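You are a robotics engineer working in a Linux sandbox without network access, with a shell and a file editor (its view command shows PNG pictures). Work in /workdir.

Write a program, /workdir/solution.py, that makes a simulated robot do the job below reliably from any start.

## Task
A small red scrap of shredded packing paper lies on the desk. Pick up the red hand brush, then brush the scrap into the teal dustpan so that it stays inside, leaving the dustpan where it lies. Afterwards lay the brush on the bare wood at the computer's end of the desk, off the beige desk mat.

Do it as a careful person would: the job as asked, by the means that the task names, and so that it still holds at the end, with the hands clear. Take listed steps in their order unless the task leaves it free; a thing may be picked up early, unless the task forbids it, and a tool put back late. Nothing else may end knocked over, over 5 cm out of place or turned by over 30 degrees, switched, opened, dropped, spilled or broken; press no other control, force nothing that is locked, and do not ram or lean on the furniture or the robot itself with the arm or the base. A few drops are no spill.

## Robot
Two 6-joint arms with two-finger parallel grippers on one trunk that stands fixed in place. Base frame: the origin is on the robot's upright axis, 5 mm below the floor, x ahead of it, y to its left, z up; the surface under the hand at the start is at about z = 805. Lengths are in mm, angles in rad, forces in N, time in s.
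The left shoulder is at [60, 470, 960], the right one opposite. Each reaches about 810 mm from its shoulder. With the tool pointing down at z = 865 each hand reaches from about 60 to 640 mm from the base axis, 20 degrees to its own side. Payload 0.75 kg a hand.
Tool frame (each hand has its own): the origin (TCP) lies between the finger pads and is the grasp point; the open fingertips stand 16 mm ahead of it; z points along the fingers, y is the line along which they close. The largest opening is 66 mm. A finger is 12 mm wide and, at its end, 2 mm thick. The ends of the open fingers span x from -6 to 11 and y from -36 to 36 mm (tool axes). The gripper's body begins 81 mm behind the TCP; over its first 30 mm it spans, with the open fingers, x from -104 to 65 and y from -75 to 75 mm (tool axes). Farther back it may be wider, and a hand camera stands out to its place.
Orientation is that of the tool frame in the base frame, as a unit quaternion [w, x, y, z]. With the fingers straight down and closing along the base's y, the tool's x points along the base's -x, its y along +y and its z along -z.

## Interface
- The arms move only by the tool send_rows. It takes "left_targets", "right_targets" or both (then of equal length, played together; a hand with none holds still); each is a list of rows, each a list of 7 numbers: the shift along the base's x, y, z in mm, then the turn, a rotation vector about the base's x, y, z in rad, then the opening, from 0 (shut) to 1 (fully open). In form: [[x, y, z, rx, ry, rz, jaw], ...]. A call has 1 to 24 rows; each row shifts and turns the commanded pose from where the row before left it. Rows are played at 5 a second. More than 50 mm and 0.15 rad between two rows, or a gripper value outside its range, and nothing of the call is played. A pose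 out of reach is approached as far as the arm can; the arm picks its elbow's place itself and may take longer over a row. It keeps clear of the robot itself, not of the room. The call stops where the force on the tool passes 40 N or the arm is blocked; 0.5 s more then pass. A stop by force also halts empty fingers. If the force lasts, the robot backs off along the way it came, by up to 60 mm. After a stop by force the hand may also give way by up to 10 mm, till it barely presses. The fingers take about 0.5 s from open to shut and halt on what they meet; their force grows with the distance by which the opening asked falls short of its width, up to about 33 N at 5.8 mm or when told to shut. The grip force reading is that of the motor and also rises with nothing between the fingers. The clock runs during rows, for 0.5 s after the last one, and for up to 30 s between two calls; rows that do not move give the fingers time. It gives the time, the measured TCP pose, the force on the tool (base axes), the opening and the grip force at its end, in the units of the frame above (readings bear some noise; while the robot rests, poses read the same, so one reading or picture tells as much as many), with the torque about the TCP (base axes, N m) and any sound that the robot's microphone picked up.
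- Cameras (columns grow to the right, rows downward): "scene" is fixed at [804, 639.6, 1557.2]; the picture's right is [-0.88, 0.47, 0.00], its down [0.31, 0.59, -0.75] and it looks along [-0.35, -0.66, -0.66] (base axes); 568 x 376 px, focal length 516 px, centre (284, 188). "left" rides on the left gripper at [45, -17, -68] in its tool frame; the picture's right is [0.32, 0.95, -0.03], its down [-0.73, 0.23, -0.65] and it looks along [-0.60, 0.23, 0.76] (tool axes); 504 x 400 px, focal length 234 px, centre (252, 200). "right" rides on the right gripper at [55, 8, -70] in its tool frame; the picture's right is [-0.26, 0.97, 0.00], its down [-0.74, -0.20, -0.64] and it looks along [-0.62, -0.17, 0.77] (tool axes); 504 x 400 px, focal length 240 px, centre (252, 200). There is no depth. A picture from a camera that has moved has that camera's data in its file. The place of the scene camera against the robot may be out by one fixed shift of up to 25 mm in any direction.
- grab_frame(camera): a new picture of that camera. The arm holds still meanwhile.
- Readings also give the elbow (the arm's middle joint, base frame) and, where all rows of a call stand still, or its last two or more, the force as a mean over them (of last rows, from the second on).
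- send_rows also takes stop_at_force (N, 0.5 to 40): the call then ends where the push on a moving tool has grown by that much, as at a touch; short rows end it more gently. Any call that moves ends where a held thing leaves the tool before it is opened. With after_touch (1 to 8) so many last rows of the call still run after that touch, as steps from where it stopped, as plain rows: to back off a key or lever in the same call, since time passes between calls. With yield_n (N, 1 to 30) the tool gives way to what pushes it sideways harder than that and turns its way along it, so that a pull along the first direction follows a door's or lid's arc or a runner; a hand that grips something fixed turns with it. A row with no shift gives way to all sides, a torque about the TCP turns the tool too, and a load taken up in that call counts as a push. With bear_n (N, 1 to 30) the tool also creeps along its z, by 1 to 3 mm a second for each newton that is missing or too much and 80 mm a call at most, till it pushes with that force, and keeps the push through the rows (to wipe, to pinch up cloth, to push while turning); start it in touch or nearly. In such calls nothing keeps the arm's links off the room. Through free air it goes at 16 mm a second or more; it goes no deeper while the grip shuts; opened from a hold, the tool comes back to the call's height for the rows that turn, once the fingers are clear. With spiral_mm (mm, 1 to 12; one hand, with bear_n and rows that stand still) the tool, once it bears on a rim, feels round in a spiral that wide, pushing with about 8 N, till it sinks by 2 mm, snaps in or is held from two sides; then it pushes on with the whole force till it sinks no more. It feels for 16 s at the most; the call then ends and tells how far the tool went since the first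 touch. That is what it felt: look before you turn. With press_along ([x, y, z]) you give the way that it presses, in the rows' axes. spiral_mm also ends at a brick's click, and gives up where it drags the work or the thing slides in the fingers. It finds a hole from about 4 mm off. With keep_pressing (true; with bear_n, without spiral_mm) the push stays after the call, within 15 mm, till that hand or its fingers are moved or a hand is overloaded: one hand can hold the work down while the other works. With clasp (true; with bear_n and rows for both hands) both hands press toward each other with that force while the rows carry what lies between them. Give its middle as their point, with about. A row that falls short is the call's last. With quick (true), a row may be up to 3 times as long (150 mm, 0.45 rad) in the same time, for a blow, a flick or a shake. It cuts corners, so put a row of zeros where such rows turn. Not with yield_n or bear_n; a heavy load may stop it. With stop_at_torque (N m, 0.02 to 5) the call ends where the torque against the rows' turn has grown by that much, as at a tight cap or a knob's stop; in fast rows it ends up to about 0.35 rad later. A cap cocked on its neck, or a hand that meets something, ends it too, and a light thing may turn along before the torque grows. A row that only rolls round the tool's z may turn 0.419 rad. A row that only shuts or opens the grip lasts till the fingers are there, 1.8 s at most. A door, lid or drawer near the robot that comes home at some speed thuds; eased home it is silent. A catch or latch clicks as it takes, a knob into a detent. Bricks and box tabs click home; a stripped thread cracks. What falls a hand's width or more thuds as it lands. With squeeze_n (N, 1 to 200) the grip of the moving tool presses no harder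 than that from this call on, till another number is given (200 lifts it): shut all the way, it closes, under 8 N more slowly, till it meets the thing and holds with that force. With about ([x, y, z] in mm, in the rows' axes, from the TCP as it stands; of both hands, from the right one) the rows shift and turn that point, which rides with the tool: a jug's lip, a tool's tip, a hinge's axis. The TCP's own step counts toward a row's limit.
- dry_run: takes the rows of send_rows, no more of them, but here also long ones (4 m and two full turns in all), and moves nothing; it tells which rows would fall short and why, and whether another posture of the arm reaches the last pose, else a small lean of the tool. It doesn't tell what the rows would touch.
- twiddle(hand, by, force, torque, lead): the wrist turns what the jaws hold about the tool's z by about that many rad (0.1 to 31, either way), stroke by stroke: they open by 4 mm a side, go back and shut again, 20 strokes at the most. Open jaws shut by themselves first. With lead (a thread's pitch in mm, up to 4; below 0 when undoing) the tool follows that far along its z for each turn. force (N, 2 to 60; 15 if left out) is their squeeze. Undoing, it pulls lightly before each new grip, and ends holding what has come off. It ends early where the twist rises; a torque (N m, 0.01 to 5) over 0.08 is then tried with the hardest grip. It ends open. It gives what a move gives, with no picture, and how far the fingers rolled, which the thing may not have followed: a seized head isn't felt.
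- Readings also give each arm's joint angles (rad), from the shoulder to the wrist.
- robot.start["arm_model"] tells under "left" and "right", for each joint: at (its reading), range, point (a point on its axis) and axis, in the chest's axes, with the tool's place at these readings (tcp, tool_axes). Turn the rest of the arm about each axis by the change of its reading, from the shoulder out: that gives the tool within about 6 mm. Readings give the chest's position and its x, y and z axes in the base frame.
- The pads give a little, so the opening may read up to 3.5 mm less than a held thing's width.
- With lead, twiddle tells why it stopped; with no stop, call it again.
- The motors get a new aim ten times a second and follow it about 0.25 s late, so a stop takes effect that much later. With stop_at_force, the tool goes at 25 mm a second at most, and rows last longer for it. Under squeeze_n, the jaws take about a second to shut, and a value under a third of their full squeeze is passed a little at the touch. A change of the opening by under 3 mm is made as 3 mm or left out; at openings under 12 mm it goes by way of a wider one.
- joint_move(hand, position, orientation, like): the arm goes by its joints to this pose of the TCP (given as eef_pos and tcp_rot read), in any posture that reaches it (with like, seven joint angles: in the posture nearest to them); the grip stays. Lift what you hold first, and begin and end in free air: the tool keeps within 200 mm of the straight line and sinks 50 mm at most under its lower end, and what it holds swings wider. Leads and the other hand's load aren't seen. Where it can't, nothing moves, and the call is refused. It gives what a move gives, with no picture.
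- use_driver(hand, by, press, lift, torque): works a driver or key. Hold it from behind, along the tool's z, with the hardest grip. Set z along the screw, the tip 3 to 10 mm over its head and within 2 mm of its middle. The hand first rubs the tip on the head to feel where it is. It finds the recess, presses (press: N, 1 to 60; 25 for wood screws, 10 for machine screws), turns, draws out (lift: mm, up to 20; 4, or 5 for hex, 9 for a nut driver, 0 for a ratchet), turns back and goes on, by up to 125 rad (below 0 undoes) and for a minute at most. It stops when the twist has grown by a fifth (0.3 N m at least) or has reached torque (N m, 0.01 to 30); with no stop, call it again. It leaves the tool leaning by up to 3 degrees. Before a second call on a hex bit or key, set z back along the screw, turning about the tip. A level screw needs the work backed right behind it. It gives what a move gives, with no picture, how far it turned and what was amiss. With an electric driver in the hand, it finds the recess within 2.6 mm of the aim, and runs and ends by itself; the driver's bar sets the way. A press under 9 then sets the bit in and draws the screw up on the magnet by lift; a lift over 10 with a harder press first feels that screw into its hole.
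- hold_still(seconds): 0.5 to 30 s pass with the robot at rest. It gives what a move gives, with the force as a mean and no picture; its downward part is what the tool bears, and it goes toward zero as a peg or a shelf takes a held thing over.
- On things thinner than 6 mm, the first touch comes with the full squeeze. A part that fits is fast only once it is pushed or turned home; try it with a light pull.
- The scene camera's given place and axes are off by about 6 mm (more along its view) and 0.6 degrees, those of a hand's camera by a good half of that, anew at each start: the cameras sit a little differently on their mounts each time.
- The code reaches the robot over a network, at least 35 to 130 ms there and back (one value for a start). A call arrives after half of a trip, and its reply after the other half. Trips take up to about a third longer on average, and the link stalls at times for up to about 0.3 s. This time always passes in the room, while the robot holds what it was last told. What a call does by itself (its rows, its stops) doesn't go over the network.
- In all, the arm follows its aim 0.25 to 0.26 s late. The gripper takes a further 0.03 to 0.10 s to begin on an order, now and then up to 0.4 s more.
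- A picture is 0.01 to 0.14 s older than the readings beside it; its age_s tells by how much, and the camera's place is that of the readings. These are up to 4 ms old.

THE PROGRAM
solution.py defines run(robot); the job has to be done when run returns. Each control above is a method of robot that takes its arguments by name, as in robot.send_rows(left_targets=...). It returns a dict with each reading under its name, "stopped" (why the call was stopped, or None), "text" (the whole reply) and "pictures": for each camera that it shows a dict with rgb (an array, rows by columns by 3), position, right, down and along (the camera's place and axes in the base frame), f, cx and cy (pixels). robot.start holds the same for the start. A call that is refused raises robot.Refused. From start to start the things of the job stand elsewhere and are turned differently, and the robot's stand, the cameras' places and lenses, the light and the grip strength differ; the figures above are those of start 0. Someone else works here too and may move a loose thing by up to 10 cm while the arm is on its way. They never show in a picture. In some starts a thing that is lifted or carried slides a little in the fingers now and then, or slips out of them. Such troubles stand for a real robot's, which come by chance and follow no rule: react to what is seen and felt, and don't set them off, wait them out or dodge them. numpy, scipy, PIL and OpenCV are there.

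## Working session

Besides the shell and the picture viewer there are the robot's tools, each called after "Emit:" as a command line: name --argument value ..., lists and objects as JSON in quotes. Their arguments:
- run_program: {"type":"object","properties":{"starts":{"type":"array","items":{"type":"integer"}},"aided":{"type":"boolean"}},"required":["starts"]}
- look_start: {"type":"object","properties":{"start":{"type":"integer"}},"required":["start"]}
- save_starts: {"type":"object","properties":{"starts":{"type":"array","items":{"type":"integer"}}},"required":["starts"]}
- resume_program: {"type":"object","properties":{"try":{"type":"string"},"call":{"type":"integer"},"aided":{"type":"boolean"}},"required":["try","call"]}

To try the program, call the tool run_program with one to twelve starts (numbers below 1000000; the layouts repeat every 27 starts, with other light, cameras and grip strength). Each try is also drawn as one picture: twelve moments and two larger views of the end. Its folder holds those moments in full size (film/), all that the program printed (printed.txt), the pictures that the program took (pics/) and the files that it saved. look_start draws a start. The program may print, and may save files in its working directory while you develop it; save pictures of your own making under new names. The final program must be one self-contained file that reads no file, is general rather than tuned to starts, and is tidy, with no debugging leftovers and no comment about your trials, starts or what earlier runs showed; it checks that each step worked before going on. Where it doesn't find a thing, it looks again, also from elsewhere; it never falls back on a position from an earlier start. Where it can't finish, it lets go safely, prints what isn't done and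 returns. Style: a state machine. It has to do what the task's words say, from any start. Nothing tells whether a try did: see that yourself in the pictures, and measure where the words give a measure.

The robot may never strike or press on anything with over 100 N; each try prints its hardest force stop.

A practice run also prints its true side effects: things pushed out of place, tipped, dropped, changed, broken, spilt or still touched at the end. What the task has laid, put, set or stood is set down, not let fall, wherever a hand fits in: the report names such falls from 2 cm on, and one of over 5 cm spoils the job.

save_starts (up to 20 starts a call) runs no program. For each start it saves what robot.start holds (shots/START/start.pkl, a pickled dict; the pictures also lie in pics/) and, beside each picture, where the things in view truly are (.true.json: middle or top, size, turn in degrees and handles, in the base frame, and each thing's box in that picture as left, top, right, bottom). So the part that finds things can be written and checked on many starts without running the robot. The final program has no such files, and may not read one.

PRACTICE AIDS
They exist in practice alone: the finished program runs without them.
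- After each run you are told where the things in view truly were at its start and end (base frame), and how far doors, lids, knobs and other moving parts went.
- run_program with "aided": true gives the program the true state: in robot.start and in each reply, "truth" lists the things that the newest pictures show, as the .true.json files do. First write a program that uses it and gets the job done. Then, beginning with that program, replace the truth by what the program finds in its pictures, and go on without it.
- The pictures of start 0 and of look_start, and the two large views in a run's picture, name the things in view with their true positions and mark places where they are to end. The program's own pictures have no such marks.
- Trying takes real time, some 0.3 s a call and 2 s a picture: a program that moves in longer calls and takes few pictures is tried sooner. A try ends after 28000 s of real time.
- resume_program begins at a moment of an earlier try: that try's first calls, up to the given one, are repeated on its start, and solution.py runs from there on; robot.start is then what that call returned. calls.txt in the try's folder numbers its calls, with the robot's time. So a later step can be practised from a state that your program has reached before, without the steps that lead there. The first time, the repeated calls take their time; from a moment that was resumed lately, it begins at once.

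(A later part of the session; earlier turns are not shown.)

```bash
cd /workdir && ls runs/081_start1018 runs/081_start1018/film && cmp solution.py dev/final_080.py && echo same && cat runs/081_start1018/printed.txt | tail -20; tail -5 runs/081_start1018/calls.txt
```

```text
runs/081_start1018:
calls.txt
film
film.png
pics
printed.txt
solution.py

runs/081_start1018/film:
00_0s.png
01_19s.png
02_51s.png
03_99s.png
04_140s.png
05_193s.png
06_240s.png
07_302s.png
08_369s.png
09_442s.png
10_568s.png
11_641s.png
same
256 637.7 s send_rows
257 639.1 s send_rows
258 639.2 s grab_frame
259 640.7 s send_rows
260 640.8 s grab_frame
```

View /workdir/runs/081_start1018/film.png

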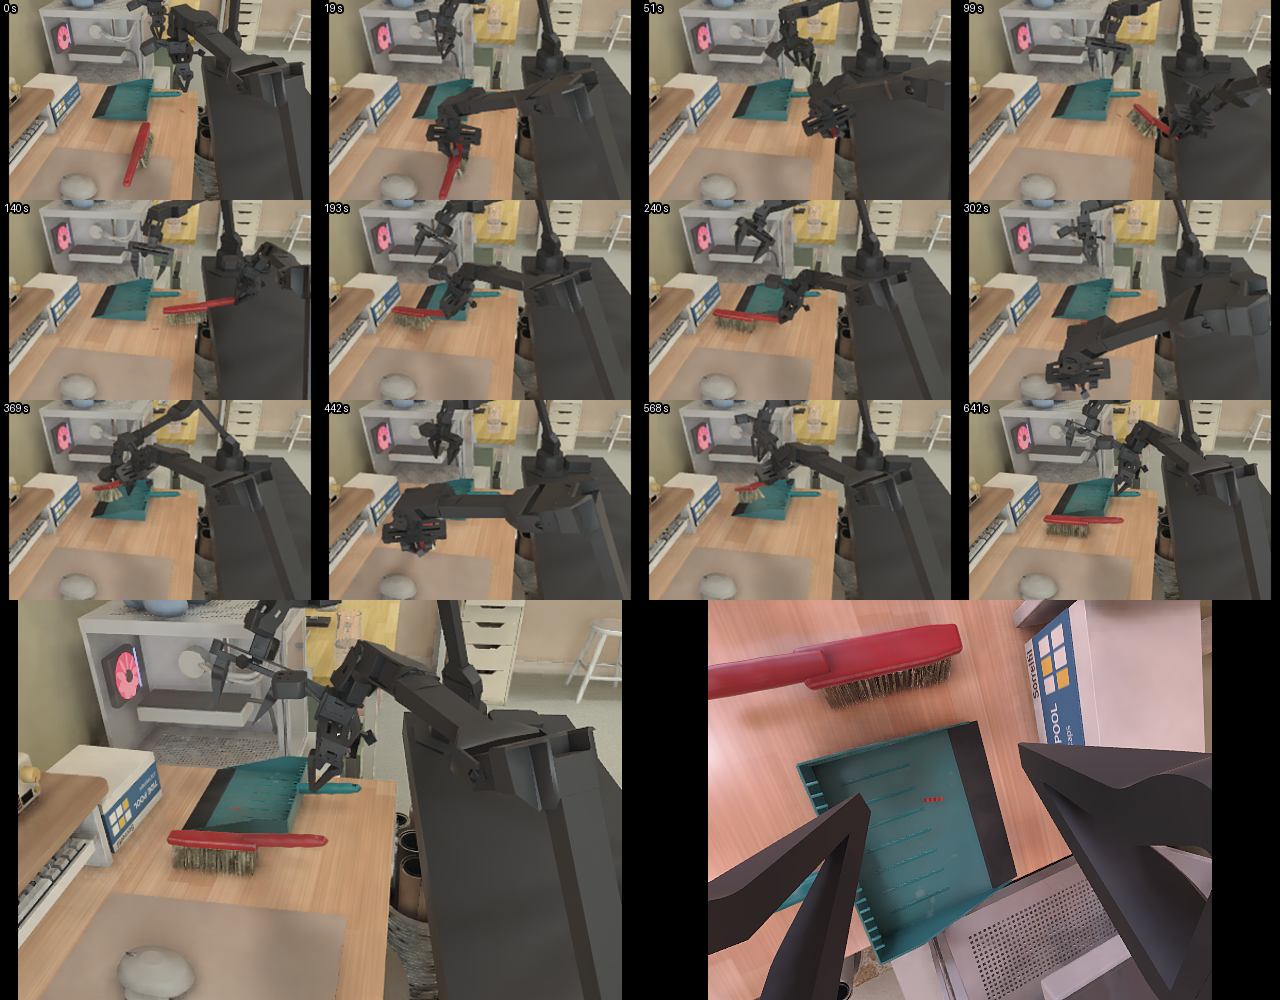

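View /workdir/runs/081_start1010/film.png

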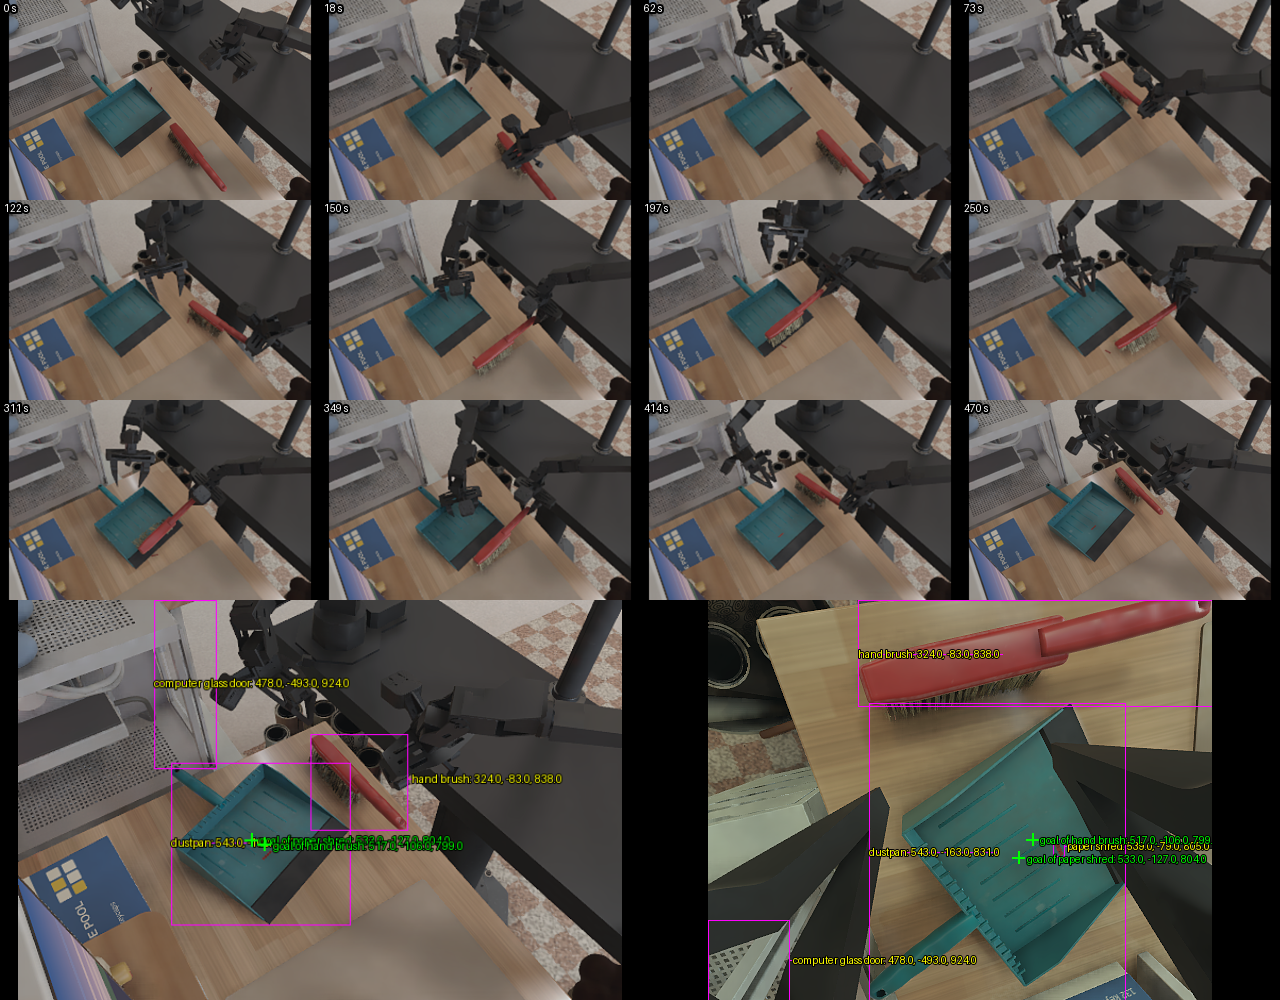

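View /workdir/runs/081_start1012/film.png

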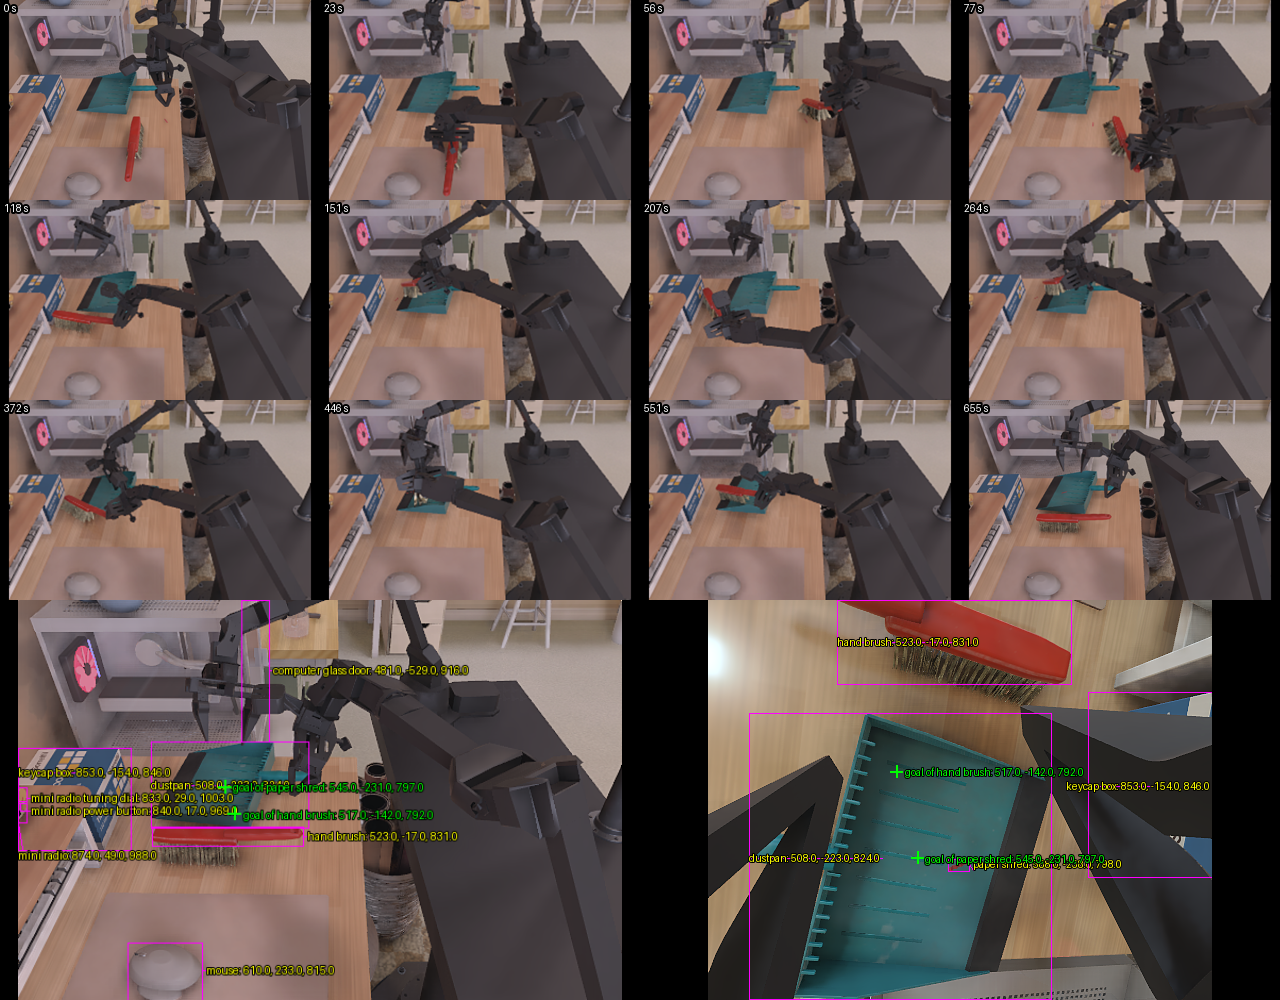

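```bash
cd /workdir && cmp solution.py runs/081_start1018/solution.py && echo "identical to the tested file"; python -m py_compile solution.py && echo compiles; grep -nE "open\(|truth|imwrite|pickle|np\.load|np\.save" solution.py; wc -l solution.py
```

```text
identical to the tested file
compiles
1847 solution.py
```

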